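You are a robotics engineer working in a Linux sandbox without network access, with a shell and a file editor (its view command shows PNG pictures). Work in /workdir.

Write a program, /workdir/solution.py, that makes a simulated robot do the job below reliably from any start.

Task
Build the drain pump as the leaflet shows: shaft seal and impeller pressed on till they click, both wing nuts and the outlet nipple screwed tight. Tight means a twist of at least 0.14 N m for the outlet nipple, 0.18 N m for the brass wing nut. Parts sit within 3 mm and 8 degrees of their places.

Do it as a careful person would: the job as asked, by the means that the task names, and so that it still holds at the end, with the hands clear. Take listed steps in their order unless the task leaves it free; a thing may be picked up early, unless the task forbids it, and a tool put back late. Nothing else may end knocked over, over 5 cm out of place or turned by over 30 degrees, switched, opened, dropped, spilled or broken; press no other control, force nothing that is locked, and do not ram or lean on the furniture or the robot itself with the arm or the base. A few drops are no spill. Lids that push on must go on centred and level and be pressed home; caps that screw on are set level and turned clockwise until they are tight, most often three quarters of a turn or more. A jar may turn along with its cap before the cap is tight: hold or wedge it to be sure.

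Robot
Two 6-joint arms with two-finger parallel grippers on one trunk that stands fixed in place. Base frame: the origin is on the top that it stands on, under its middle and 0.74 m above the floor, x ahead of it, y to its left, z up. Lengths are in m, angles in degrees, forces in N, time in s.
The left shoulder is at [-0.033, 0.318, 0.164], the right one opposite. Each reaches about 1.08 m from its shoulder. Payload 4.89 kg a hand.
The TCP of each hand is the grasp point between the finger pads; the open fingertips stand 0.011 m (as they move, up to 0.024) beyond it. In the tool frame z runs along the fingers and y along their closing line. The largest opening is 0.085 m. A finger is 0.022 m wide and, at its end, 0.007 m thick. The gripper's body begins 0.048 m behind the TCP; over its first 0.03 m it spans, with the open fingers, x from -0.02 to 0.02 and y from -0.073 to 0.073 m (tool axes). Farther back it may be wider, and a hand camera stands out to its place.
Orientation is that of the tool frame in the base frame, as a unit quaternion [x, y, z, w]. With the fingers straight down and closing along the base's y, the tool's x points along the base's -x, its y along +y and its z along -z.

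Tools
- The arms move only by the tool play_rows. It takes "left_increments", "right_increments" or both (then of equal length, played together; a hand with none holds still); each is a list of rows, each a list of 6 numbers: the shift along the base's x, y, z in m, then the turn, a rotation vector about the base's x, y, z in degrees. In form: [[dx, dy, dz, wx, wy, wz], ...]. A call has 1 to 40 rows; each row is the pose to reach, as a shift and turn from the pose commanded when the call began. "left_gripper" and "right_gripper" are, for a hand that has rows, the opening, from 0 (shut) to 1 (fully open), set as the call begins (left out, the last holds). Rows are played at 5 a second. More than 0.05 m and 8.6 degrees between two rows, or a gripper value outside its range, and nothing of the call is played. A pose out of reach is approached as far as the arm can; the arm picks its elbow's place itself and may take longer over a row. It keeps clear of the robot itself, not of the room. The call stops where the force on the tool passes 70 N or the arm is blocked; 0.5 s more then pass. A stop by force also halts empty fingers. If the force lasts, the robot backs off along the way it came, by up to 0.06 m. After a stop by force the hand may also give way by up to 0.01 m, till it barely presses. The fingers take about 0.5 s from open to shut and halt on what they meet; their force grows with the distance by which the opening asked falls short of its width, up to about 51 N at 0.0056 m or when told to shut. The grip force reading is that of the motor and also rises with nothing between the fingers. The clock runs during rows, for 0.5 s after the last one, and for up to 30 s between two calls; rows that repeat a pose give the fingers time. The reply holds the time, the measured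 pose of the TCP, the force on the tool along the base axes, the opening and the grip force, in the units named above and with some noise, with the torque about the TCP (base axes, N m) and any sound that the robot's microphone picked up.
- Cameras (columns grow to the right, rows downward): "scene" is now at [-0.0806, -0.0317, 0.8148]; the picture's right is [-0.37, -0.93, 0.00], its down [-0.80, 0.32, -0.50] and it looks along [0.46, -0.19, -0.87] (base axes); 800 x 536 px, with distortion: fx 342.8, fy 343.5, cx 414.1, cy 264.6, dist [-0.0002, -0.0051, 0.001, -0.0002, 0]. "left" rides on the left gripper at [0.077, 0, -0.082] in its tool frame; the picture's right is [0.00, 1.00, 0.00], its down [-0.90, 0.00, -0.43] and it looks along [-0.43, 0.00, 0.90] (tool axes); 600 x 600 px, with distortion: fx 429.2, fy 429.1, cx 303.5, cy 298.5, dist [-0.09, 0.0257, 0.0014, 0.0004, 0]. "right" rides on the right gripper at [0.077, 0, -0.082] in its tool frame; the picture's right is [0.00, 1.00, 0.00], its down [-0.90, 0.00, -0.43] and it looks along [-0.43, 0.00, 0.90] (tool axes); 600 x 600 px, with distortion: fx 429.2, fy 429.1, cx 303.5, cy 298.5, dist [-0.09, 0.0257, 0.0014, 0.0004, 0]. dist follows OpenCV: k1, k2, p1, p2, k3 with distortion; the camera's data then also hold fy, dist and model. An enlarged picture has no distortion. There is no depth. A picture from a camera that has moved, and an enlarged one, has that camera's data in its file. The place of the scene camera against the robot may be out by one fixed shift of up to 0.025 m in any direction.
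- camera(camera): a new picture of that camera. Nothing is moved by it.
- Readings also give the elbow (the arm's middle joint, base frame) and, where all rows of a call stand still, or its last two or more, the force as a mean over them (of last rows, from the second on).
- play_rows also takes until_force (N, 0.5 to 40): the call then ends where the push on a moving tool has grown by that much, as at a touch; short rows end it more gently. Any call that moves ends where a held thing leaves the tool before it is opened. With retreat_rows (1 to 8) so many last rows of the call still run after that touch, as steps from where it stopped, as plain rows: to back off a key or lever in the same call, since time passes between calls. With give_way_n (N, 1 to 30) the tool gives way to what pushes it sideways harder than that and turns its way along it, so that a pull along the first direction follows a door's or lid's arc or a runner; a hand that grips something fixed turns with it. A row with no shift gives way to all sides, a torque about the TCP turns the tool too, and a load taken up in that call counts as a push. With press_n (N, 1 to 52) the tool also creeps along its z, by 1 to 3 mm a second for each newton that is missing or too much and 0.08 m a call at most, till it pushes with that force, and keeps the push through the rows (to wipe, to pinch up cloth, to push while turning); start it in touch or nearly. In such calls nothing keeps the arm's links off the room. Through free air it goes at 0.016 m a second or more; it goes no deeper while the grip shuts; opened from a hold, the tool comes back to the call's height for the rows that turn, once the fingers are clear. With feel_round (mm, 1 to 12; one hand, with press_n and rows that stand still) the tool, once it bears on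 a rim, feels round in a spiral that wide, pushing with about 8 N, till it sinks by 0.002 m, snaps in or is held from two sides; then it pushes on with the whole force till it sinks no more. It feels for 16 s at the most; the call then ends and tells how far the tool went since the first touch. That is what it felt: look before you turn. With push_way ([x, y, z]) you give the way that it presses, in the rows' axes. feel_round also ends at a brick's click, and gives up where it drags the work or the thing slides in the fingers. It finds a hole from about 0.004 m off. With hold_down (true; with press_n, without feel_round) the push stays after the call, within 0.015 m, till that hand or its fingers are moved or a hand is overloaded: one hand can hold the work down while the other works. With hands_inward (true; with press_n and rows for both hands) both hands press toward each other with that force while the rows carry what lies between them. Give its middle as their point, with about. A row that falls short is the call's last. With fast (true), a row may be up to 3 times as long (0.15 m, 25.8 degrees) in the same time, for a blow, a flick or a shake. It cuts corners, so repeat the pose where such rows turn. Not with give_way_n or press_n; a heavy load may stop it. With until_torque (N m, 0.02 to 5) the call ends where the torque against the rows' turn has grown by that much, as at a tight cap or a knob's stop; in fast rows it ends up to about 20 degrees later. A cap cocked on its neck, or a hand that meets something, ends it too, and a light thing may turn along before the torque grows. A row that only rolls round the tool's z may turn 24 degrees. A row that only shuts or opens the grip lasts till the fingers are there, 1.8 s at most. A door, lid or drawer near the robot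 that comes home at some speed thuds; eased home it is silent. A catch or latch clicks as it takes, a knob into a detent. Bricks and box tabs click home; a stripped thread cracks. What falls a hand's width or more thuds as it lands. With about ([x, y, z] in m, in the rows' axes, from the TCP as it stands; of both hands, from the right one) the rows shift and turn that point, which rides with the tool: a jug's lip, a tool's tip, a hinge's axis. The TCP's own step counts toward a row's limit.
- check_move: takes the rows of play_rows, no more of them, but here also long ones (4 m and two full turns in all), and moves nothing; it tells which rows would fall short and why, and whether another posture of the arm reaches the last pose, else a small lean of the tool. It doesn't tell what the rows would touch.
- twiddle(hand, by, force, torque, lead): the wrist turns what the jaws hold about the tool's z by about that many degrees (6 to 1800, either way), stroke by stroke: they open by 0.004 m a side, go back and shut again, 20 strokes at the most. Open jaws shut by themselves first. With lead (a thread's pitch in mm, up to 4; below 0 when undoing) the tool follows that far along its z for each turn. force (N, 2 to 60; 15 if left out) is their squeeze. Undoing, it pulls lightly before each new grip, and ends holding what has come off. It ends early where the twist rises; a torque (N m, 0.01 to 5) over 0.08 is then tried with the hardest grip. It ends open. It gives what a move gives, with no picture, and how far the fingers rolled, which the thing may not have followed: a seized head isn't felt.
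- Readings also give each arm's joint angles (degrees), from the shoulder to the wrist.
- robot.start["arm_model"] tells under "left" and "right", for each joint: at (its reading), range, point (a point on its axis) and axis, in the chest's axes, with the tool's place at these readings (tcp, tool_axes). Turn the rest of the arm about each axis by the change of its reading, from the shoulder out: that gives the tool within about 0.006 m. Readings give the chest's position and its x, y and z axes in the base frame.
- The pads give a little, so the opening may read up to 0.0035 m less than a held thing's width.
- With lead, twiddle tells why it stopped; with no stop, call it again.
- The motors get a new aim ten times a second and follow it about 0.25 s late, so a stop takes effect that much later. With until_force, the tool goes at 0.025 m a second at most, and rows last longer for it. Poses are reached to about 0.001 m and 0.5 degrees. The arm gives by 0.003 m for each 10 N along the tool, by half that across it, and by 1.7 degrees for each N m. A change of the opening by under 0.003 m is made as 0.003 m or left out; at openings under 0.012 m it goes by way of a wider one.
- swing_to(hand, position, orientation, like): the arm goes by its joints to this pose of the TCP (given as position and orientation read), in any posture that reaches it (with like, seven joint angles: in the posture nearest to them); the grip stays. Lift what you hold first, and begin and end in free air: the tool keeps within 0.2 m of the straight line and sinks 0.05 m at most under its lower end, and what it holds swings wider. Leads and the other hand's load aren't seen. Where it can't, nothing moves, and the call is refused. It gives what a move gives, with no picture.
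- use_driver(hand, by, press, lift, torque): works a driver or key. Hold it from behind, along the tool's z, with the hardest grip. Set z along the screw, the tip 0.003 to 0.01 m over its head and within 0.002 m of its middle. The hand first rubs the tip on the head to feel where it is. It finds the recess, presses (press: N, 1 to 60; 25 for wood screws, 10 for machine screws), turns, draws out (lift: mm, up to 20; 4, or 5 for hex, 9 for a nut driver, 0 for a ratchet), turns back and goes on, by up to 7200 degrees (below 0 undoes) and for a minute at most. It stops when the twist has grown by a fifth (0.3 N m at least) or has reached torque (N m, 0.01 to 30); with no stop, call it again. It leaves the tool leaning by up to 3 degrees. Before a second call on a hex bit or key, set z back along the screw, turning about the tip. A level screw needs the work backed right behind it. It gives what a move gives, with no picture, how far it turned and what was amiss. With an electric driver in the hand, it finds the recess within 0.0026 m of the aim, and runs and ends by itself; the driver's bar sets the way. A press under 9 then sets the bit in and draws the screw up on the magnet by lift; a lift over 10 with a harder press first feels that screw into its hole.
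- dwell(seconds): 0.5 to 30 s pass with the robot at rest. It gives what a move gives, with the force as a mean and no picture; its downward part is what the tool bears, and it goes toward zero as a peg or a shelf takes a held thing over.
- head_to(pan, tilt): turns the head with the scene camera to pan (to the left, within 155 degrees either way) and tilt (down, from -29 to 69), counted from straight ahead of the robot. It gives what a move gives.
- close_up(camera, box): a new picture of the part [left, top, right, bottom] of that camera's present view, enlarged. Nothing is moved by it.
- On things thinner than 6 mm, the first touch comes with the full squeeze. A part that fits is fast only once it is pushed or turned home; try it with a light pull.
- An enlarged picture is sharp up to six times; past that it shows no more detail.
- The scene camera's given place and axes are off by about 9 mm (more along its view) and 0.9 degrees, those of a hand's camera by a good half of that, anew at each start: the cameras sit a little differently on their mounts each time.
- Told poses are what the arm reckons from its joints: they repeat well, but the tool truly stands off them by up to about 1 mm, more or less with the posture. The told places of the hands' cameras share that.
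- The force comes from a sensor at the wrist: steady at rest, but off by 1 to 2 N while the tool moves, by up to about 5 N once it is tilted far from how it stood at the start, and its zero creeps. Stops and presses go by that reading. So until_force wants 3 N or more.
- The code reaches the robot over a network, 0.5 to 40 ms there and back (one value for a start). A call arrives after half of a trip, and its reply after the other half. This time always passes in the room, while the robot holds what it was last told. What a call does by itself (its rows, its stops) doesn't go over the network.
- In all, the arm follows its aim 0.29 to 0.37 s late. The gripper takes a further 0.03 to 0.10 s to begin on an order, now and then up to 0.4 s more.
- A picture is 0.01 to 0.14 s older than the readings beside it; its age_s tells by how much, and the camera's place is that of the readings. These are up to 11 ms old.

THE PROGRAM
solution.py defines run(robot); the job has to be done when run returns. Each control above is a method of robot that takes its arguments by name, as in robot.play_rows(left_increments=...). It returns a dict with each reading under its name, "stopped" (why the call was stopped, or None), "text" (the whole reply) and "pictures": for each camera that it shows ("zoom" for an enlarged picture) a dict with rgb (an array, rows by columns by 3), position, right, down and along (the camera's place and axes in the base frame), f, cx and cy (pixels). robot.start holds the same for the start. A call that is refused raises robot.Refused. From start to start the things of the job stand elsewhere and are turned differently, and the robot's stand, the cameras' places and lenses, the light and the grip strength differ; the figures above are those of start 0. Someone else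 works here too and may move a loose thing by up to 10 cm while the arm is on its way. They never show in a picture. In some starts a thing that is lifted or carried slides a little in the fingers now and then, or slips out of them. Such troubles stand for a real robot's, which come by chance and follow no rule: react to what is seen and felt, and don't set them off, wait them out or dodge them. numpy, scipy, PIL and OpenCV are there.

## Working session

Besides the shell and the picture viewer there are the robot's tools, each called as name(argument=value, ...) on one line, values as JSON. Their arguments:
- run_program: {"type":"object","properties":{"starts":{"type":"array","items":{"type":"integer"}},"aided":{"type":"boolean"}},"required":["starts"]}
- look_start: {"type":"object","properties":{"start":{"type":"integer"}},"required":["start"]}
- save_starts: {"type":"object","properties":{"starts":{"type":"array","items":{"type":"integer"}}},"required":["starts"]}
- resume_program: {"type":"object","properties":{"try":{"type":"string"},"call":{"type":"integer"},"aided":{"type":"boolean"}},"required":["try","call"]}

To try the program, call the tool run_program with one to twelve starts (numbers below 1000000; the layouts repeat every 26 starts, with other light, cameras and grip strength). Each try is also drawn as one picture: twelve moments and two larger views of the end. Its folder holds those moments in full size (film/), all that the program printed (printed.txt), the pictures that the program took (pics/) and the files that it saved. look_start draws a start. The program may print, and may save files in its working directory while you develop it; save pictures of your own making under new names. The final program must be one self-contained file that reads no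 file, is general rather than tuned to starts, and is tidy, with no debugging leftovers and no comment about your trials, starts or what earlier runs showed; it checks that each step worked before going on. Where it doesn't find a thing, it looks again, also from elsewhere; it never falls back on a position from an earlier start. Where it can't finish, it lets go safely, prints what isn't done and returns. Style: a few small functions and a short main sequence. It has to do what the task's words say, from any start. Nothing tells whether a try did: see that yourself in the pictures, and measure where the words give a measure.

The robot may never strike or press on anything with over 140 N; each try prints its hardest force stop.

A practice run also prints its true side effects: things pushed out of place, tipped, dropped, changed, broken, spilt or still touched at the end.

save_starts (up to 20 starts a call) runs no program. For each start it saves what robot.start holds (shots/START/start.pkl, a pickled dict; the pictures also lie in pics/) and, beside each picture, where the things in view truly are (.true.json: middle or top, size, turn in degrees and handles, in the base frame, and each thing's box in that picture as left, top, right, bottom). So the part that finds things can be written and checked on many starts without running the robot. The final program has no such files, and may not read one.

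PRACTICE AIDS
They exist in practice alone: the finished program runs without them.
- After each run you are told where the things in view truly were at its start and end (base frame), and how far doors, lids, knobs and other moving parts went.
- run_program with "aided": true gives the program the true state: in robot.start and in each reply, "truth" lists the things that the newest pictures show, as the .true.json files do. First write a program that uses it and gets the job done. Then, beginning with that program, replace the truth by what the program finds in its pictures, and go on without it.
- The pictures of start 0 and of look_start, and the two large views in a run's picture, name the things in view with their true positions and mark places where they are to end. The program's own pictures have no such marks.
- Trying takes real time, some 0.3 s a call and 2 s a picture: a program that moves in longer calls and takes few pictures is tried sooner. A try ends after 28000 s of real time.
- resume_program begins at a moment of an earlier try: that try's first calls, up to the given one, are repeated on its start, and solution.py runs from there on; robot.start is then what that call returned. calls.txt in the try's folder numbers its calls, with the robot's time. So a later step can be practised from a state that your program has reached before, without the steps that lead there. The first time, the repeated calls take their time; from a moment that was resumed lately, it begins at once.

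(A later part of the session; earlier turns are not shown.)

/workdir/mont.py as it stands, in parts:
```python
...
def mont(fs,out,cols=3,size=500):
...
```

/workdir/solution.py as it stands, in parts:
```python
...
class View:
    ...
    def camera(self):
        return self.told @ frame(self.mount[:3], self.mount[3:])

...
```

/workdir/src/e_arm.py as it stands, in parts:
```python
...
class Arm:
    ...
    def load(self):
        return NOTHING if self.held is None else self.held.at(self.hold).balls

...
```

run_program(starts=[111,112,113,114,115,116,117,118,119,120,121,122])

```text
start 111: the program ran to its end; ended at 865 s after 557 calls; force stops 0; side effects: none; picture: runs/059_start111/film.png
truly, at the start (base frame, m): drain pump motor middle [0.347, -0.416, 0.056], turned 39.0 degrees; sealing ring middle [0.101, -0.072, 0.022], turned -54.0 degrees; pump housing middle [0.517, -0.526, 0.029], turned -18.0 degrees; check ball middle [0.221, -0.182, 0.008], turned 40.0 degrees; shaft seal middle [0.182, 0.022, 0.006], turned -175.0 degrees; impeller middle [0.324, -0.279, 0.007], turned 58.0 degrees; brass wing nut middle [0.473, -0.371, 0.009], turned 158.0 degrees; brass wing nut middle [0.405, -0.65, 0.009], turned 130.0 degrees; outlet nipple middle [0.373, -0.572, 0.02], turned -144.0 degrees; leaflet middle [0.478, -0.133, 0.133], turned -41.0 degrees; small parts board middle [0.118, -0.096, 0.01], turned -54.0 degrees
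truly, at the end (base frame, m): drain pump motor middle [0.351, -0.417, 0.056], turned 37.0 degrees; sealing ring middle [0.35, -0.417, 0.068], turned 133.0 degrees; pump housing middle [0.364, -0.433, 0.1], turned 37.0 degrees; check ball middle [0.385, -0.462, 0.103], turned -53.0 degrees; impeller middle [0.351, -0.417, 0.091], turned 16.0 degrees; brass wing nut middle [0.309, -0.448, 0.112], turned -75.0 degrees; brass wing nut middle [0.392, -0.386, 0.112], turned -68.0 degrees; outlet nipple middle [0.385, -0.461, 0.123], turned -72.0 degrees; leaflet middle [0.478, -0.133, 0.133], turned -41.0 degrees
The pump is built.

start 112: the program ran to its end; ended at 1204 s after 743 calls; force stops 0; side effects: none; picture: runs/059_start112/film.png
truly, at the start (base frame, m): drain pump motor middle [0.173, -0.295, 0.056], turned -38.0 degrees; sealing ring middle [0.16, -0.012, 0.022], turned -48.0 degrees; pump housing middle [0.564, -0.693, 0.029], turned -89.0 degrees; check ball middle [0.283, -0.208, 0.008], turned 155.0 degrees; impeller middle [0.377, -0.263, 0.007], turned -51.0 degrees; brass wing nut middle [0.359, -0.527, 0.009], turned 141.0 degrees; outlet nipple middle [0.471, -0.394, 0.02], turned 142.0 degrees; leaflet middle [0.466, -0.087, 0.133], turned -43.0 degrees; small parts board middle [0.18, -0.035, 0.01], turned -48.0 degrees
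truly, at the end (base frame, m): drain pump motor middle [0.202, 0.178, 0.056], turned 8.0 degrees; sealing ring middle [0.202, 0.178, 0.068], turned -87.0 degrees; pump housing middle [0.205, 0.157, 0.1], turned 8.0 degrees; check ball middle [0.209, 0.123, 0.103], turned 158.0 degrees; impeller middle [0.202, 0.178, 0.091], turned 178.0 degrees; brass wing nut middle [0.253, 0.185, 0.112], turned 17.0 degrees; brass wing nut middle [0.15, 0.171, 0.112], turned 34.0 degrees; outlet nipple middle [0.21, 0.123, 0.123], turned 44.0 degrees; small parts board middle [0.18, -0.035, 0.01], turned -48.0 degrees; leaflet middle [0.466, -0.087, 0.133], turned -43.0 degrees; folded green shorts middle [-0.277, 0.287, 0.008], turned -46.0 degrees
Setback: the seal was not under the hand.
Setback: the seal was not where it had been seen.
Setback: the impeller does not go down to its seat.
Setback: the housing slipped from the fingers.
Setback: the nipple was not where it had been seen.
The pump is built.

start 113: the program ran to its end; ended at 912 s after 595 calls; force stops 0; side effects: none; picture: runs/059_start113/film.png
truly, at the start (base frame, m): drain pump motor middle [0.327, -0.36, 0.056], turned 132.0 degrees; sealing ring middle [0.132, -0.04, 0.022], turned -19.0 degrees; pump housing middle [0.71, -0.49, 0.029], turned 93.0 degrees; check ball middle [0.049, -0.068, 0.008], turned -82.0 degrees; shaft seal middle [0.287, -0.169, 0.006], turned 108.0 degrees; impeller middle [0.258, -0.231, 0.007], turned 89.0 degrees; brass wing nut middle [0.483, -0.417, 0.009], turned -117.0 degrees; brass wing nut middle [0.544, -0.496, 0.009], turned 58.0 degrees; outlet nipple middle [0.456, -0.352, 0.02], turned -52.0 degrees; leaflet middle [0.516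, -0.179, 0.133], turned -47.0 degrees; small parts board middle [0.16, -0.05, 0.01], turned -19.0 degrees
truly, at the end (base frame, m): drain pump motor middle [0.329, -0.361, 0.056], turned 130.0 degrees; sealing ring middle [0.329, -0.36, 0.068], turned 38.0 degrees; pump housing middle [0.345, -0.347, 0.1], turned 130.0 degrees; shaft seal middle [0.329, -0.361, 0.077], turned -6.0 degrees; impeller middle [0.329, -0.361, 0.091], turned 60.0 degrees; brass wing nut middle [0.362, -0.401, 0.112], turned -47.0 degrees; brass wing nut middle [0.295, -0.321, 0.112], turned -53.0 degrees; outlet nipple middle [0.371, -0.325, 0.123], turned -31.0 degrees; leaflet middle [0.516, -0.179, 0.133], turned -47.0 degrees
The pump is built.

start 114: the program ran to its end; ended at 1281 s after 807 calls; force stops 0; side effects: none; picture: runs/059_start114/film.png
truly, at the start (base frame, m): drain pump motor middle [0.197, 0.079, 0.056], turned -93.0 degrees; sealing ring middle [-0.034, -0.263, 0.022], turned 53.0 degrees; pump housing middle [0.167, 0.303, 0.029], turned -104.0 degrees; check ball middle [0.105, -0.037, 0.008], turned -38.0 degrees; shaft seal middle [0.273, -0.132, 0.006], turned 167.0 degrees; impeller middle [0.174, -0.097, 0.007], turned 59.0 degrees; brass wing nut middle [0.096, 0.016, 0.009], turned 97.0 degrees; brass wing nut middle [0.044, 0.282, 0.009], turned 162.0 degrees; outlet nipple middle [0.067, 0.127, 0.02], turned -49.0 degrees
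truly, at the end (base frame, m): drain pump motor middle [0.197, 0.081, 0.056], turned -94.0 degrees; sealing ring middle [0.198, 0.081, 0.068], turned -56.0 degrees; pump housing middle [0.176, 0.083, 0.1], turned -94.0 degrees; impeller middle [0.197, 0.081, 0.091], turned 146.0 degrees; brass wing nut middle [0.201, 0.133, 0.112], turned 147.0 degrees; brass wing nut middle [0.193, 0.029, 0.112], turned -79.0 degrees; outlet nipple middle [0.142, 0.085, 0.123], turned 66.0 degrees; leaflet middle [-0.174, 0.079, 0.133], turned 85.0 degrees
Setback: the right hand did not get where it should.
Setback: the right hand did not get where it should.
Setback: neither hand can move the nut.
Setback: a move of the right arm was refused.
Setback: a move of the right arm was refused.
Setback: a move of the right arm was refused.
Setback: a move of the right arm was refused.
The pump is built.

start 115: the program ran to its end; ended at 1198 s after 718 calls; force stops 0; side effects: none; picture: runs/059_start115/film.png
truly, at the start (base frame, m): drain pump motor middle [0.141, -0.276, 0.056], turned -106.0 degrees; sealing ring middle [-0.035, 0.182, 0.022], turned -18.0 degrees; pump housing middle [0.373, -0.29, 0.029], turned 137.0 degrees; impeller middle [-0.085, -0.223, 0.007], turned 60.0 degrees; brass wing nut middle [0.258, -0.138, 0.009], turned -39.0 degrees; brass wing nut middle [0.258, -0.377, 0.009], turned -112.0 degrees; outlet nipple middle [0.068, -0.151, 0.02], turned -65.0 degrees; leaflet middle [0.323, 0.046, 0.133], turned -51.0 degrees
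truly, at the end (base frame, m): drain pump motor middle [0.17, -0.091, 0.056], turned -106.0 degrees; pump housing middle [0.15, -0.084, 0.1], turned -106.0 degrees; check ball middle [0.118, -0.074, 0.103], turned 178.0 degrees; impeller middle [0.17, -0.091, 0.091], turned 123.0 degrees; brass wing nut middle [0.184, -0.041, 0.112], turned 29.0 degrees; brass wing nut middle [0.155, -0.14, 0.112], turned 178.0 degrees; outlet nipple middle [0.117, -0.075, 0.123], turned 125.0 degrees; leaflet middle [0.33, 0.048, 0.133], turned -53.0 degrees; small parts board middle [-0.006, 0.173, 0.01], turned -18.0 degrees
Setback: the seal was not under the hand.
Setback: the seal was not where it had been seen.
The pump is built.

start 116: the program ran to its end; ended at 985 s after 610 calls; force stops 0; side effects: none; picture: runs/059_start116/film.png
truly, at the start (base frame, m): sealing ring middle [0.159, -0.19, 0.022], turned -63.0 degrees; pump housing middle [0.437, -0.546, 0.029], turned -112.0 degrees; check ball middle [0.105, 0.004, 0.008], turned 14.0 degrees; shaft seal middle [0.269, -0.147, 0.006], turned -173.0 degrees; impeller middle [0.461, -0.347, 0.007], turned 175.0 degrees; brass wing nut middle [0.719, -0.579, 0.009], turned 34.0 degrees; brass wing nut middle [0.567, -0.487, 0.009], turned -138.0 degrees; outlet nipple middle [0.547, -0.414, 0.02], turned 12.0 degrees; leaflet middle [0.5, -0.123, 0.133], turned -48.0 degrees; small parts board middle [0.173, -0.216, 0.01], turned -63.0 degrees
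truly, at the end (base frame, m): drain pump motor middle [0.354, -0.271, 0.056], turned 75.0 degrees; sealing ring middle [0.354, -0.271, 0.068], turned 163.0 degrees; pump housing middle [0.374, -0.277, 0.1], turned 75.0 degrees; check ball middle [0.408, -0.287, 0.103], turned -180.0 degrees; shaft seal middle [0.354, -0.271, 0.077], turned 112.0 degrees; impeller middle [0.354, -0.271, 0.091], turned -175.0 degrees; brass wing nut middle [0.367, -0.221, 0.112], turned -28.0 degrees; brass wing nut middle [0.34, -0.321, 0.112], turned 147.0 degrees; outlet nipple middle [0.407, -0.286, 0.123], turned -94.0 degrees; leaflet middle [0.5, -0.123, 0.133], turned -48.0 degrees; small parts board middle [0.173, -0.216, 0.01], turned -63.0 degrees
The pump is built.

start 117: the program ran to its end; ended at 1174 s after 727 calls; force stops 0; side effects: none; picture: runs/059_start117/film.png
truly, at the start (base frame, m): drain pump motor middle [0.225, -0.172, 0.056], turned -34.0 degrees; sealing ring middle [0.06, 0.137, 0.022], turned -69.0 degrees; pump housing middle [0.587, -0.354, 0.029], turned -31.0 degrees; check ball middle [0.136, -0.292, 0.008], turned 30.0 degrees; shaft seal middle [0.089, -0.142, 0.006], turned -89.0 degrees; impeller middle [0.162, -0.043, 0.007], turned 38.0 degrees; brass wing nut middle [0.106, -0.249, 0.009], turned -111.0 degrees; brass wing nut middle [0.433, -0.399, 0.009], turned -98.0 degrees; leaflet middle [0.408, -0.031, 0.133], turned -48.0 degrees
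truly, at the end (base frame, m): drain pump motor middle [0.223, -0.173, 0.056], turned -36.0 degrees; sealing ring middle [0.223, -0.174, 0.068], turned -23.0 degrees; pump housing middle [0.21, -0.191, 0.1], turned -35.0 degrees; impeller middle [0.223, -0.173, 0.091], turned 14.0 degrees; brass wing nut middle [0.265, -0.204, 0.112], turned -14.0 degrees; brass wing nut middle [0.181, -0.143, 0.112], turned -174.0 degrees; outlet nipple middle [0.19, -0.219, 0.123], turned 29.0 degrees; leaflet middle [0.408, -0.031, 0.133], turned -48.0 degrees; small parts board middle [0.071, 0.109, 0.01], turned -69.0 degrees
Setback: the seal was not under the hand.
Setback: the seal was not where it had been seen.
Setback: the nut slipped from the fingers.
Setback: the nut slipped from the fingers.
The pump is built.

start 118: the program ran to its end; ended at 1085 s after 698 calls; force stops 1, the hardest at 70 N; side effects: none; picture: runs/059_start118/film.png
truly, at the start (base frame, m): drain pump motor middle [0.379, -0.487, 0.056], turned -21.0 degrees; sealing ring middle [0.087, -0.075, 0.022], turned -63.0 degrees; pump housing middle [0.706, -0.511, 0.029], turned 172.0 degrees; check ball middle [0.131, -0.274, 0.008], turned -134.0 degrees; shaft seal middle [0.23, -0.141, 0.006], turned 83.0 degrees; impeller middle [0.278, -0.351, 0.007], turned 1.0 degrees; brass wing nut middle [0.336, -0.316, 0.009], turned 177.0 degrees; brass wing nut middle [0.433, -0.71, 0.009], turned 122.0 degrees; outlet nipple middle [0.544, -0.532, 0.02], turned 144.0 degrees; leaflet middle [0.491, -0.151, 0.133], turned -44.0 degrees
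truly, at the end (base frame, m): drain pump motor middle [0.395, -0.502, 0.056], turned -62.0 degrees; sealing ring middle [0.396, -0.501, 0.068], turned 27.0 degrees; pump housing middle [0.377, -0.512, 0.1], turned -62.0 degrees; check ball middle [0.347, -0.528, 0.103], turned 174.0 degrees; impeller middle [0.395, -0.502, 0.091], turned 127.0 degrees; brass wing nut middle [0.371, -0.456, 0.112], turned -106.0 degrees; brass wing nut middle [0.419, -0.548, 0.112], turned 83.0 degrees; outlet nipple middle [0.346, -0.528, 0.123], turned 175.0 degrees; leaflet middle [0.491, -0.151, 0.133], turned -44.0 degrees
Setback: the housing was not under the hand.
Setback: the housing was not where it had been seen.
Setback: the nut does not go down to its seat.
Setback: the right arm was held up on its way.
The pump is built.

start 119: the program ran to its end; ended at 1372 s after 787 calls; force stops 0; side effects: none; picture: runs/059_start119/film.png
truly, at the start (base frame, m): drain pump motor middle [0.295, -0.278, 0.056], turned -157.0 degrees; sealing ring middle [0.124, -0.061, 0.022], turned -46.0 degrees; pump housing middle [0.562, -0.549, 0.029], turned -21.0 degrees; check ball middle [0.082, -0.127, 0.008], turned 126.0 degrees; shaft seal middle [0.133, -0.313, 0.006], turned -120.0 degrees; impeller middle [0.276, 0.086, 0.007], turned -99.0 degrees; brass wing nut middle [0.44, -0.483, 0.009], turned 111.0 degrees; brass wing nut middle [0.522, -0.716, 0.009], turned -147.0 degrees; outlet nipple middle [0.201, -0.399, 0.02], turned 138.0 degrees; leaflet middle [0.465, -0.145, 0.133], turned -43.0 degrees; small parts board middle [0.145, -0.083, 0.01], turned -46.0 degrees
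truly, at the end (base frame, m): drain pump motor middle [0.352, -0.355, 0.056], turned -157.0 degrees; sealing ring middle [0.352, -0.356, 0.068], turned 8.0 degrees; pump housing middle [0.343, -0.336, 0.1], turned -157.0 degrees; check ball middle [0.33, -0.304, 0.103], turned 163.0 degrees; impeller middle [0.352, -0.355, 0.091], turned 152.0 degrees; brass wing nut middle [0.4, -0.335, 0.112], turned -38.0 degrees; brass wing nut middle [0.304, -0.376, 0.112], turned 118.0 degrees; outlet nipple middle [0.33, -0.304, 0.123], turned -35.0 degrees; leaflet middle [0.539, -0.079, 0.133], turned -67.0 degrees; small parts board middle [0.118, -0.051, 0.01], turned -52.0 degrees
Setback: the motor slipped from the fingers.
Setback: the fingers met something at the ring.
Setback: the ring slipped from the fingers.
Setback: the housing slipped from the fingers.
Setback: the right hand did not get where it should.
The pump is built.

start 120: the program ran to its end; ended at 1009 s after 649 calls; force stops 0; side effects: none; picture: runs/059_start120/film.png
truly, at the start (base frame, m): drain pump motor middle [0.379, -0.539, 0.056], turned 49.0 degrees; sealing ring middle [0.133, -0.097, 0.022], turned -20.0 degrees; pump housing middle [0.579, -0.574, 0.029], turned 159.0 degrees; check ball middle [0.268, -0.226, 0.008], turned 101.0 degrees; shaft seal middle [0.282, -0.384, 0.006], turned 59.0 degrees; impeller middle [0.056, -0.296, 0.007], turned -48.0 degrees; brass wing nut middle [0.275, -0.283, 0.009], turned -99.0 degrees; brass wing nut middle [0.379, -0.328, 0.009], turned -25.0 degrees; outlet nipple middle [0.668, -0.425, 0.02], turned 2.0 degrees; leaflet middle [0.517, -0.148, 0.133], turned -40.0 degrees; small parts board middle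 [0.162, -0.107, 0.01], turned -20.0 degrees
truly, at the end (base frame, m): drain pump motor middle [0.38, -0.539, 0.056], turned 48.0 degrees; sealing ring middle [0.38, -0.539, 0.068], turned -45.0 degrees; pump housing middle [0.396, -0.553, 0.1], turned 48.0 degrees; check ball middle [0.422, -0.576, 0.103], turned 95.0 degrees; impeller middle [0.38, -0.539, 0.091], turned 98.0 degrees; brass wing nut middle [0.414, -0.5, 0.112], turned 113.0 degrees; brass wing nut middle [0.345, -0.577, 0.112], turned 100.0 degrees; outlet nipple middle [0.422, -0.576, 0.123], turned 18.0 degrees
Setback: the seal was not under the hand.
Setback: the seal was not where it had been seen.
The pump is built.

start 121: the program ran to its end; ended at 1197 s after 745 calls; force stops 0; side effects: none; picture: runs/059_start121/film.png
truly, at the start (base frame, m): drain pump motor middle [0.256, -0.409, 0.056], turned 144.0 degrees; sealing ring middle [0.067, -0.097, 0.022], turned -16.0 degrees; pump housing middle [0.577, -0.475, 0.029], turned -116.0 degrees; check ball middle [0.306, -0.163, 0.008], turned 73.0 degrees; shaft seal middle [0.197, -0.169, 0.006], turned 173.0 degrees; impeller middle [0.193, -0.26, 0.007], turned -115.0 degrees; brass wing nut middle [0.442, -0.341, 0.009], turned 119.0 degrees; brass wing nut middle [0.377, -0.616, 0.009], turned 125.0 degrees; outlet nipple middle [0.656, -0.592, 0.02], turned -80.0 degrees; leaflet middle [0.467, -0.111, 0.133], turned -42.0 degrees
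truly, at the end (base frame, m): drain pump motor middle [0.171, 0.181, 0.056], turned 144.0 degrees; sealing ring middle [0.171, 0.181, 0.068], turned 58.0 degrees; pump housing middle [0.183, 0.199, 0.1], turned 143.0 degrees; check ball middle [0.204, 0.227, 0.103], turned 62.0 degrees; impeller middle [0.171, 0.181, 0.091], turned 4.0 degrees; brass wing nut middle [0.213, 0.151, 0.112], turned 31.0 degrees; brass wing nut middle [0.129, 0.212, 0.112], turned -162.0 degrees; outlet nipple middle [0.204, 0.226, 0.123], turned 180.0 degrees; folded green shorts middle [-0.277, 0.287, 0.008], turned -46.0 degrees
Setback: the nut slipped from the fingers.
Setback: the nut slipped from the fingers.
Setback: the nut was not where it had been seen.
Setback: the nut slipped from the fingers.
Setback: the fingers missed the nut.
The pump is built.

start 122: the program ran to its end; ended at 1006 s after 625 calls; force stops 0; side effects: none; picture: runs/059_start122/film.png
truly, at the start (base frame, m): drain pump motor middle [0.227, -0.313, 0.056], turned -145.0 degrees; sealing ring middle [0.157, -0.088, 0.022], turned -58.0 degrees; pump housing middle [0.678, -0.451, 0.029], turned -97.0 degrees; check ball middle [0.412, -0.313, 0.008], turned -145.0 degrees; shaft seal middle [0.43, -0.363, 0.006], turned 5.0 degrees; impeller middle [0.086, -0.183, 0.007], turned 155.0 degrees; brass wing nut middle [0.491, -0.486, 0.009], turned 138.0 degrees; brass wing nut middle [0.336, -0.448, 0.009], turned 28.0 degrees; outlet nipple middle [0.575, -0.55, 0.02], turned -118.0 degrees; leaflet middle [0.508, -0.146, 0.133], turned -35.0 degrees; small parts board middle [0.173, -0.113, 0.01], turned -58.0 degrees
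truly, at the end (base frame, m): drain pump motor middle [0.233, 0.151, 0.056], turned 36.0 degrees; sealing ring middle [0.233, 0.15, 0.068], turned -61.0 degrees; pump housing middle [0.245, 0.133, 0.1], turned 36.0 degrees; check ball middle [0.265, 0.105, 0.103], turned -163.0 degrees; shaft seal middle [0.233, 0.151, 0.077], turned -50.0 degrees; impeller middle [0.233, 0.151, 0.091], turned -94.0 degrees; brass wing nut middle [0.275, 0.181, 0.112], turned 25.0 degrees; brass wing nut middle [0.191, 0.12, 0.112], turned 31.0 degrees; outlet nipple middle [0.266, 0.105, 0.123], turned 79.0 degrees; small parts board middle [0.173, -0.113, 0.01], turned -58.0 degrees; leaflet middle [0.508, -0.146, 0.133], turned -35.0 degrees; folded green shorts middle [-0.277, 0.287, 0.008], turned -46.0 degrees
The pump is built.
```

View /workdir/runs/059_start119/film.png

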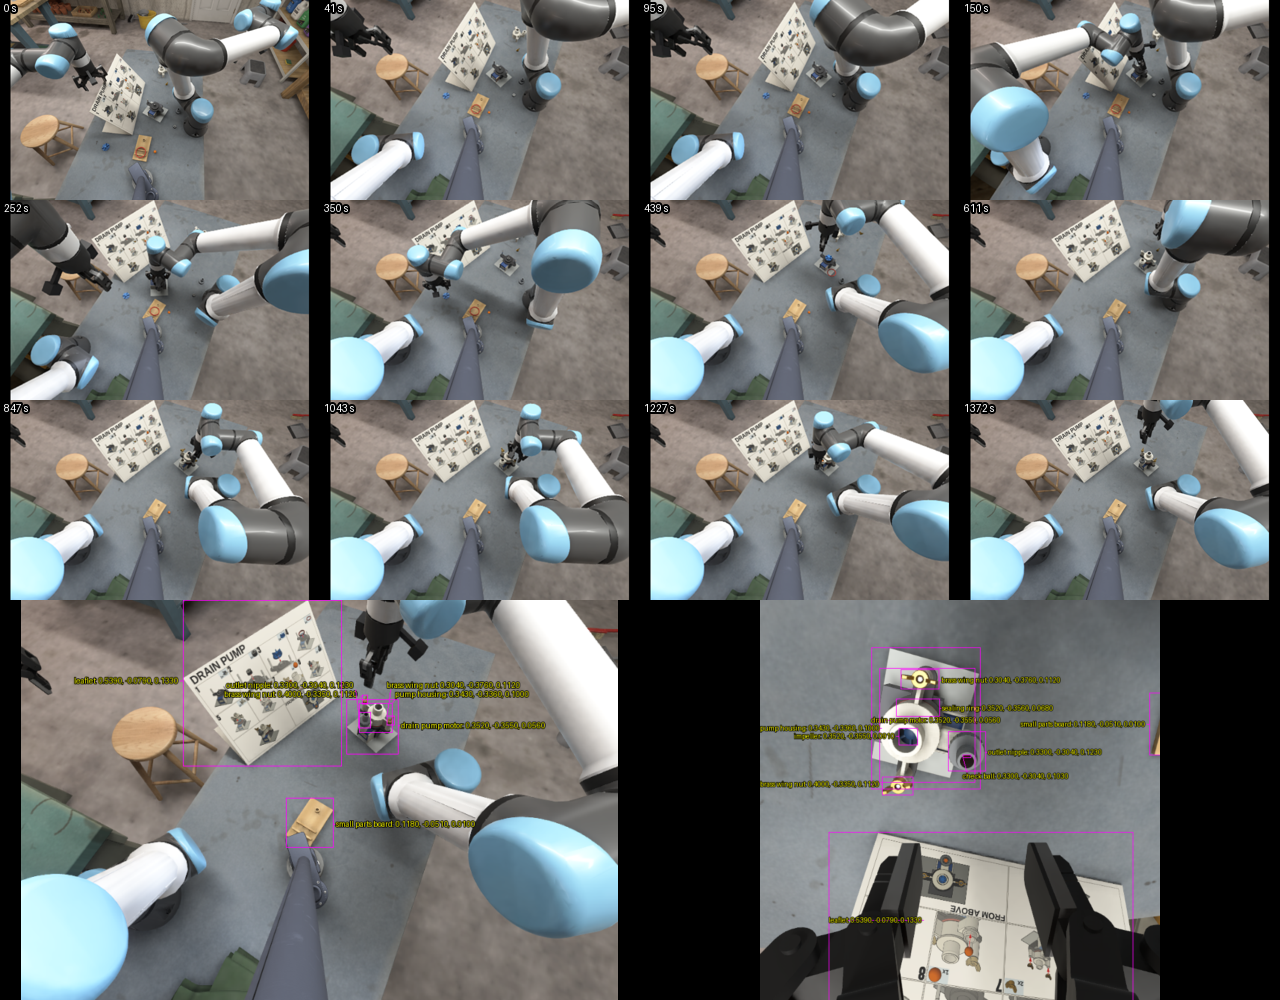

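View /workdir/runs/059_start118/film.png

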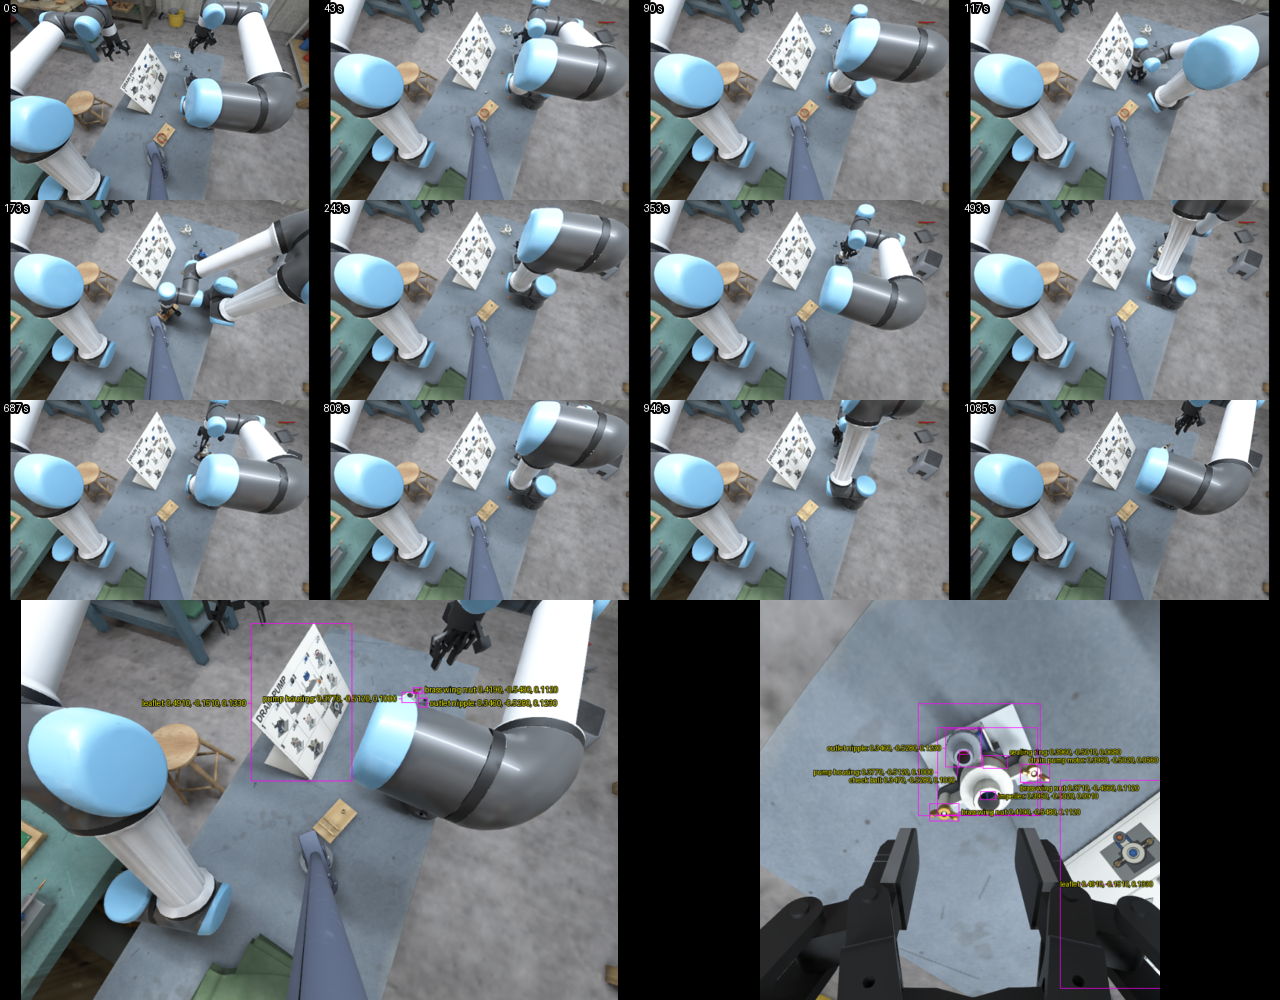

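```bash
cd /workdir && cat > dev/pp.py <<'E'
"""pp.py RUN t0 t1 [cols size]: montage of the pictures taken between two times"""
import sys,glob,json; sys.path.insert(0,'/workdir')
from PIL import Image,ImageDraw
import numpy as np, mont
d='/workdir/runs/'+sys.argv[1]; t0,t1=map(float,sys.argv[2:4])
C=[(int(l.split()[0]),float(l.split()[1])) for l in open(d+'/calls.txt') if 'close_up' in l]
F=sorted(glob.glob(d+'/pics/*_zoom.png'),key=lambda f:int(f.split('/')[-1].split('_')[0]))
ims=[]
for (n,t),f in zip(C[-len(F):],F):
    if t0<=t<=t1:
        j=json.load(open(f[:-3]+'json')); im=Image.open(f).convert('RGB').resize((400,400)); s='#%d t=%.0f %s'%(n,t,np.round(j['position'],3))
        ImageDraw.Draw(im).text((3,3),s,fill=(255,255,0),font_size=18); ims.append(np.array(im)); print(s,f.split('/')[-1][:4],end=' | ')
mont.mont(ims,'/tmp/m.png',int(sys.argv[4]) if sys.argv[4:] else 5,int(sys.argv[5]) if sys.argv[5:] else 300)
E
python dev/pp.py 059_start119 120 255
```

```text
#48 t=126 [ 0.378 -0.142  0.257] 063_ | #51 t=131 [ 0.418 -0.321  0.211] 067_ | #56 t=142 [ 0.305 -0.286  0.318] 073_ | #58 t=146 [ 0.294 -0.323  0.255] 075_ | #62 t=156 [ 0.258 -0.294  0.273] 080_ | #63 t=156 [ 0.258 -0.293  0.273] 081_ | #65 t=158 [ 0.25  -0.296  0.239] 084_ | #70 t=166 [ 0.247 -0.299  0.21 ] 089_ | #78 t=209 [0.26  0.06  0.386] 099_ | #82 t=224 [ 0.324 -0.228  0.294] 104_ | #84 t=227 [ 0.207 -0.191  0.241] 106_ | #87 t=232 [ 0.171 -0.074  0.294] 109_ | #89 t=235 [ 0.291 -0.047  0.24 ] 111_ | #92 t=243 [ 0.196 -0.106  0.26 ] 115_ | #93 t=243 [ 0.196 -0.106  0.26 ] 116_ | #95 t=246 [ 0.195 -0.107  0.223] 118_ | #100 t=253 [ 0.196 -0.107  0.196] 124_ | 
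```

View /tmp/m.png

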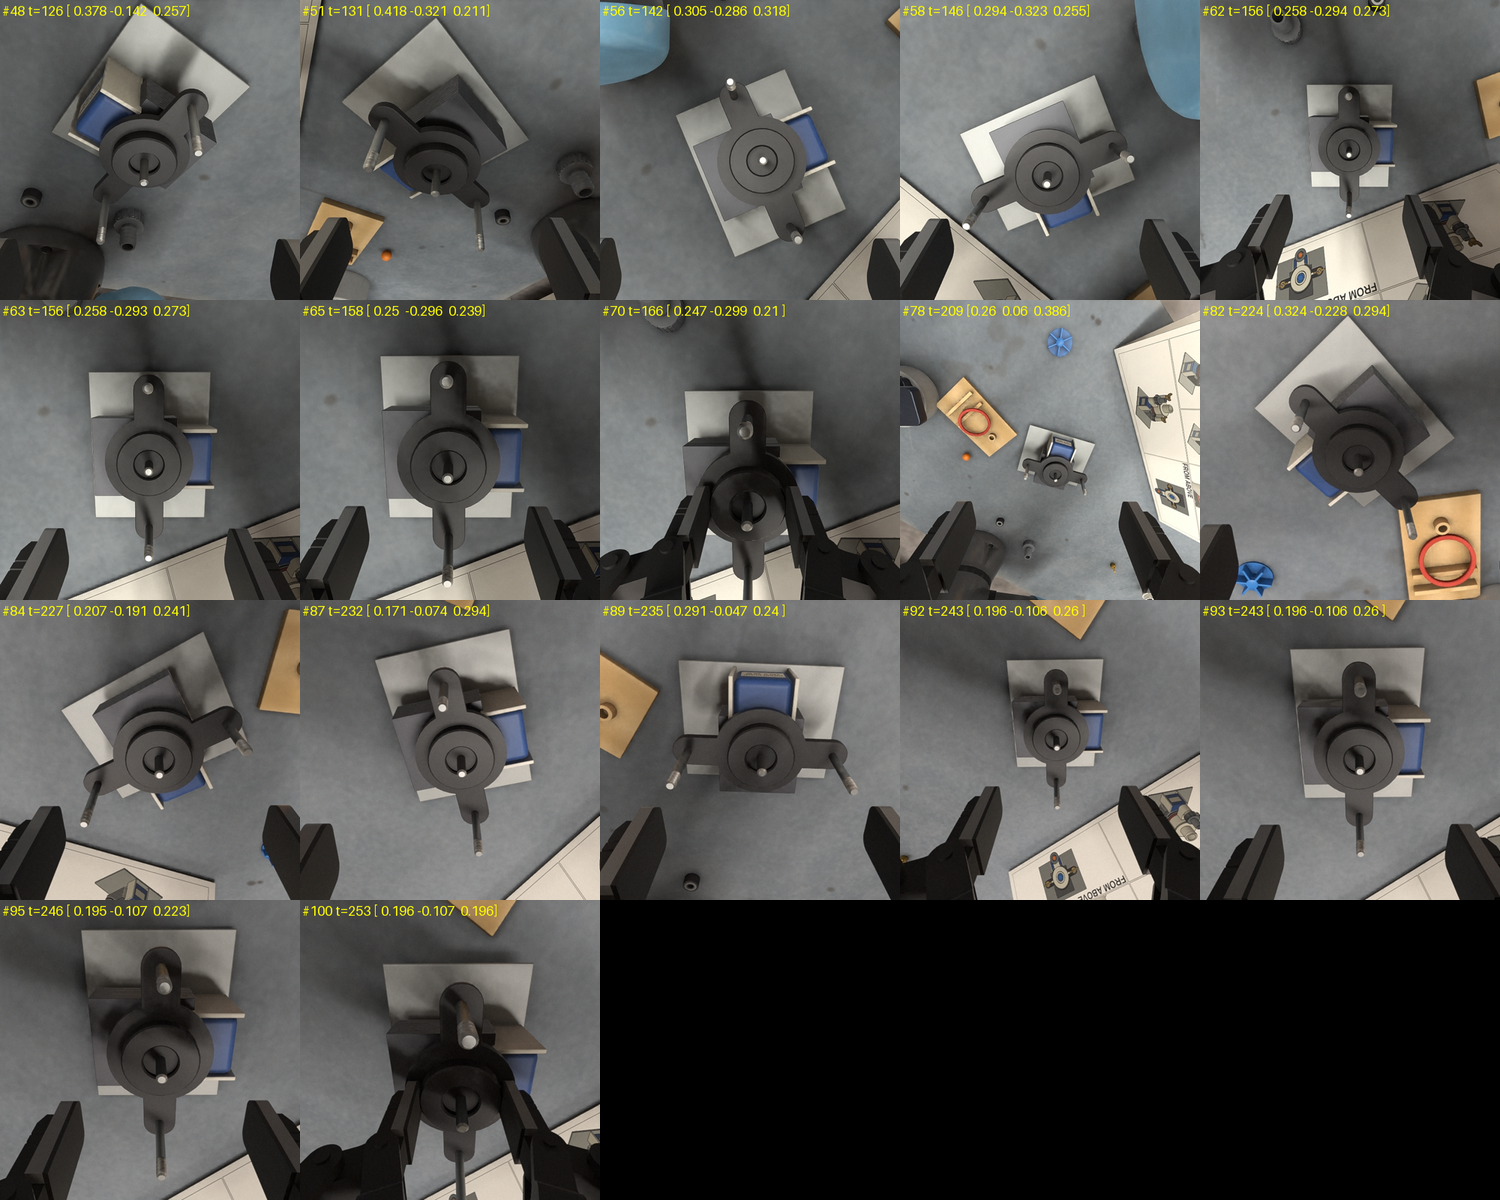

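```bash
cd /workdir && sed -n 66,79p runs/059_start119/calls.txt | tr '\n' ';'; cat > dev/probe.py <<'E'
def run(robot):
    print(' '.join(robot.start['text'].split('\n'))[:1100])
    robot.camera(camera='scene'); robot.camera(camera='left'); robot.camera(camera='right')
E
cp dev/probe.py solution.py
```

```text
66 161.9 s play_rows;67 163.0 s play_rows;68 164.5 s play_rows;69 166.0 s play_rows;70 166.0 s close_up;71 197.3 s play_rows;72 200.3 s play_rows;73 201.4 s play_rows;74 202.4 s play_rows;75 204.1 s play_rows;76 206.0 s play_rows;77 209.2 s play_rows;78 209.2 s close_up;79 215.3 s play_rows;
```

resume_program(try="059_start119", call=72)

```text
start 119: the program ran to its end; ended at 200 s after 3 calls; force stops 0; side effects: none; picture: runs/060_start119/film.png
truly, at the start (base frame, m): drain pump motor middle [0.295, -0.278, 0.056], turned -157.0 degrees; sealing ring middle [0.124, -0.061, 0.022], turned -46.0 degrees; pump housing middle [0.562, -0.549, 0.029], turned -21.0 degrees; check ball middle [0.082, -0.127, 0.008], turned 126.0 degrees; shaft seal middle [0.133, -0.313, 0.006], turned -120.0 degrees; impeller middle [0.276, 0.086, 0.007], turned -99.0 degrees; brass wing nut middle [0.44, -0.483, 0.009], turned 111.0 degrees; brass wing nut middle [0.522, -0.716, 0.009], turned -147.0 degrees; outlet nipple middle [0.201, -0.399, 0.02], turned 138.0 degrees; leaflet middle [0.465, -0.145, 0.133], turned -43.0 degrees; small parts board middle [0.145, -0.083, 0.01], turned -46.0 degrees
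truly, at the end (base frame, m): drain pump motor middle [0.269, -0.13, 0.056], turned 163.0 degrees; sealing ring middle [0.116, -0.049, 0.018], turned -49.0 degrees; pump housing middle [0.562, -0.549, 0.029], turned -21.0 degrees; check ball middle [0.082, -0.127, 0.008], turned 126.0 degrees; shaft seal middle [0.133, -0.313, 0.006], turned -120.0 degrees; impeller middle [0.276, 0.086, 0.007], turned -99.0 degrees; brass wing nut middle [0.44, -0.483, 0.009], turned 111.0 degrees; outlet nipple middle [0.201, -0.399, 0.02], turned 138.0 degrees; small parts board middle [0.118, -0.047, 0.01], turned -51.0 degrees; leaflet middle [0.539, -0.079, 0.133], turned -67.0 degrees
clock: 200.3 left_position: [0.2393, -0.1036, 0.2426] left_orientation: [0.159, 0.986, -0.027, -0.041] left_wrist_force: [-0.1, 0.4, 0.1] left_ft_torque: [-0.06, -0.03, 0.0] left_width: 0.0 left_grip_force: 33.6 left_joint angles: [54.6, 7.6, 0.0, 97.1, 103.6, 84.5, 36.2] left_elbow: [0.087, 0.37, 0.5849] right_position: [0.1117, -0.7464, 0.4205] right_orientation: [0.794, 0.608, 0.0, -0.001] right_wrist_force: [0.6, -0.3, -0.1] right_ft_torque: [0.05, 0.09, 0.0] right_width: 0.0851 right_grip_force: 0.0 right_joint angles: [-104.9, -24.2, 0.0, 97.8, 73.6, 90.1, 0.3] right_elbow: [0.111, -0.2542, 0.552] left joints allow a turn about the tool's z of: [210.0, -130.0] chest position: [0.0, -0.0001, 0.164] chest axes: [[1.0, 0.0, 0.0], [0.0, 1.0, 0.0], [0.0, 0.0, 1.0]] head pan, tilt: [-20.0, 68.6] stopped in row 13 (left hand): the held thing left the tool; the commanded pose is now the measured one
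```

resume_program(try="059_start119", call=71)

```text
start 119: the program ran to its end; ended at 197 s after 3 calls; force stops 0; side effects: pump motor is still touched; picture: runs/061_start119/film.png
truly, at the start (base frame, m): drain pump motor middle [0.295, -0.278, 0.056], turned -157.0 degrees; sealing ring middle [0.124, -0.061, 0.022], turned -46.0 degrees; pump housing middle [0.562, -0.549, 0.029], turned -21.0 degrees; check ball middle [0.082, -0.127, 0.008], turned 126.0 degrees; shaft seal middle [0.133, -0.313, 0.006], turned -120.0 degrees; impeller middle [0.276, 0.086, 0.007], turned -99.0 degrees; brass wing nut middle [0.44, -0.483, 0.009], turned 111.0 degrees; brass wing nut middle [0.522, -0.716, 0.009], turned -147.0 degrees; outlet nipple middle [0.201, -0.399, 0.02], turned 138.0 degrees; leaflet middle [0.465, -0.145, 0.133], turned -43.0 degrees; small parts board middle [0.145, -0.083, 0.01], turned -46.0 degrees
truly, at the end (base frame, m): drain pump motor middle [0.306, -0.273, 0.106], turned -157.0 degrees; sealing ring middle [0.124, -0.061, 0.022], turned -46.0 degrees; pump housing middle [0.562, -0.549, 0.029], turned -21.0 degrees; check ball middle [0.082, -0.127, 0.008], turned 126.0 degrees; shaft seal middle [0.133, -0.313, 0.006], turned -120.0 degrees; impeller middle [0.276, 0.086, 0.007], turned -99.0 degrees; brass wing nut middle [0.44, -0.483, 0.009], turned 111.0 degrees; outlet nipple middle [0.201, -0.399, 0.02], turned 138.0 degrees; leaflet middle [0.465, -0.145, 0.133], turned -43.0 degrees; small parts board middle [0.145, -0.083, 0.01], turned -46.0 degrees
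clock: 197.3 left_position: [0.3059, -0.2733, 0.1425] left_orientation: [-0.2, 0.974, -0.02, -0.104] left_wrist_force: [0.2, 0.9, -10.0] left_ft_torque: [-0.17, 0.03, 0.02] left_width: 0.046 left_grip_force: 41.7 left_joint angles: [56.0, 36.1, 0.0, 72.3, 105.9, 78.1, 78.9] left_elbow: [0.194, 0.208, 0.5069] right_position: [0.1117, -0.7463, 0.4204] right_orientation: [0.794, 0.608, -0.001, 0.0] right_wrist_force: [0.6, -0.5, -0.1] right_ft_torque: [0.07, 0.09, 0.0] right_width: 0.0851 right_grip_force: 0.0 right_joint angles: [-104.9, -24.2, 0.0, 97.8, 73.7, 90.1, 0.3] right_elbow: [0.111, -0.2532, 0.552] left joints allow a turn about the tool's z of: [250.0, -90.0] chest position: [0.0, -0.0001, 0.164] chest axes: [[1.0, 0.0, -0.0001], [0.0, 1.0, 0.0001], [0.0001, -0.0001, 1.0]] head pan, tilt: [-20.0, 68.6]
```

```bash
cd /workdir && python dev/pp.py 059_start118 285 385 6 250
```

```text
#188 t=302 [ 0.838 -0.412  0.387] 219_ | #190 t=306 [ 0.729 -0.527  0.232] 221_ | #191 t=306 [ 0.729 -0.527  0.232] 222_ | #193 t=309 [ 0.728 -0.525  0.172] 224_ | #198 t=315 [ 0.729 -0.526  0.166] 230_ | #201 t=322 [ 0.307 -0.459  0.266] 233_ | #202 t=322 [ 0.307 -0.459  0.266] 234_ | #203 t=322 [ 0.307 -0.459  0.266] 235_ | #205 t=324 [ 0.299 -0.462  0.26 ] 237_ | #206 t=324 [ 0.299 -0.462  0.26 ] 238_ | #207 t=324 [ 0.299 -0.462  0.26 ] 239_ | #214 t=338 [ 0.259 -0.312  0.197] 247_ | #215 t=338 [ 0.259 -0.312  0.197] 248_ | #217 t=340 [ 0.259 -0.313  0.132] 250_ | #222 t=346 [ 0.26  -0.312  0.132] 255_ | #224 t=350 [ 0.356 -0.539  0.25 ] 257_ | #225 t=351 [ 0.356 -0.539  0.25 ] 258_ | #226 t=351 [ 0.356 -0.539  0.25 ] 259_ | #228 t=353 [ 0.356 -0.539  0.225] 262_ | #229 t=353 [ 0.356 -0.539  0.225] 263_ | #230 t=353 [ 0.356 -0.539  0.225] 264_ | #245 t=383 [ 0.25  -0.448  0.26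 ] 280_ | #246 t=383 [ 0.25  -0.448  0.26 ] 281_ | #247 t=384 [ 0.25  -0.448  0.26 ] 282_ | 
```

View /tmp/m.png

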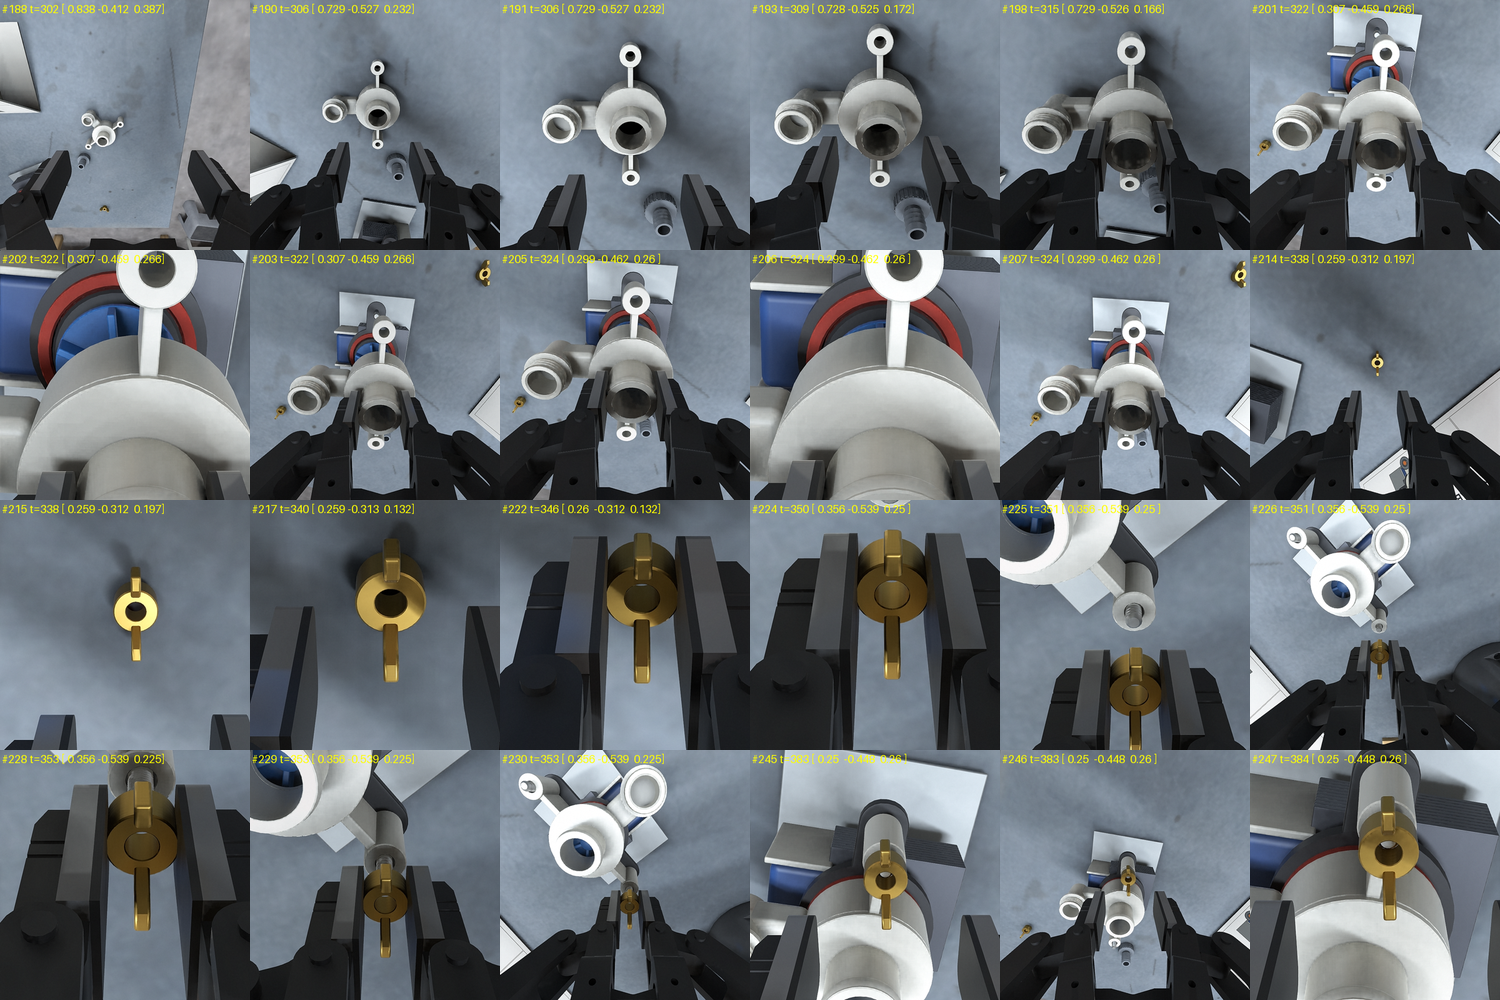

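```bash
cd /workdir && python dev/pp.py 059_start118 480 570 6 250; awk '$2>485 && $2<570' runs/059_start118/calls.txt | grep play | cut -d' ' -f1,2 | tr '\n' ';'
```

```text
#300 t=488 [ 0.537 -0.698  0.133] 339_ | #308 t=502 [ 0.538 -0.697  0.198] 348_ | #309 t=502 [ 0.538 -0.697  0.198] 349_ | #313 t=512 [ 0.486 -0.548  0.132] 353_ | #318 t=518 [ 0.487 -0.548  0.133] 358_ | #321 t=526 [ 0.46  -0.578  0.25 ] 362_ | #322 t=526 [ 0.46  -0.578  0.25 ] 363_ | #323 t=526 [ 0.46  -0.578  0.25 ] 364_ | #326 t=530 [ 0.508 -0.608  0.387] 367_ | #329 t=539 [ 0.456 -0.614  0.25 ] 370_ | #330 t=539 [ 0.456 -0.614  0.25 ] 371_ | #331 t=539 [ 0.456 -0.614  0.25 ] 372_ | #333 t=540 [ 0.455 -0.614  0.228] 374_ | #334 t=541 [ 0.455 -0.614  0.228] 375_ | #335 t=541 [ 0.455 -0.614  0.228] 376_ | 298 485.9;299 488.4;301 490.4;302 492.6;303 494.0;304 495.9;305 498.9;306 500.0;307 501.7;310 503.7;311 507.8;312 511.9;314 513.9;315 514.9;316 516.4;317 517.8;319 522.0;320 525.7;324 527.6;325 530.4;327 536.9;328 538.6;332 540.5;336 542.0;337 543.2;338 544.9;339 553.3;340 554.4;341 555.6;342 556.6;343 557.9;344 559.0;345 560.4;346 562.3;347 563.4;348 566.9;
```

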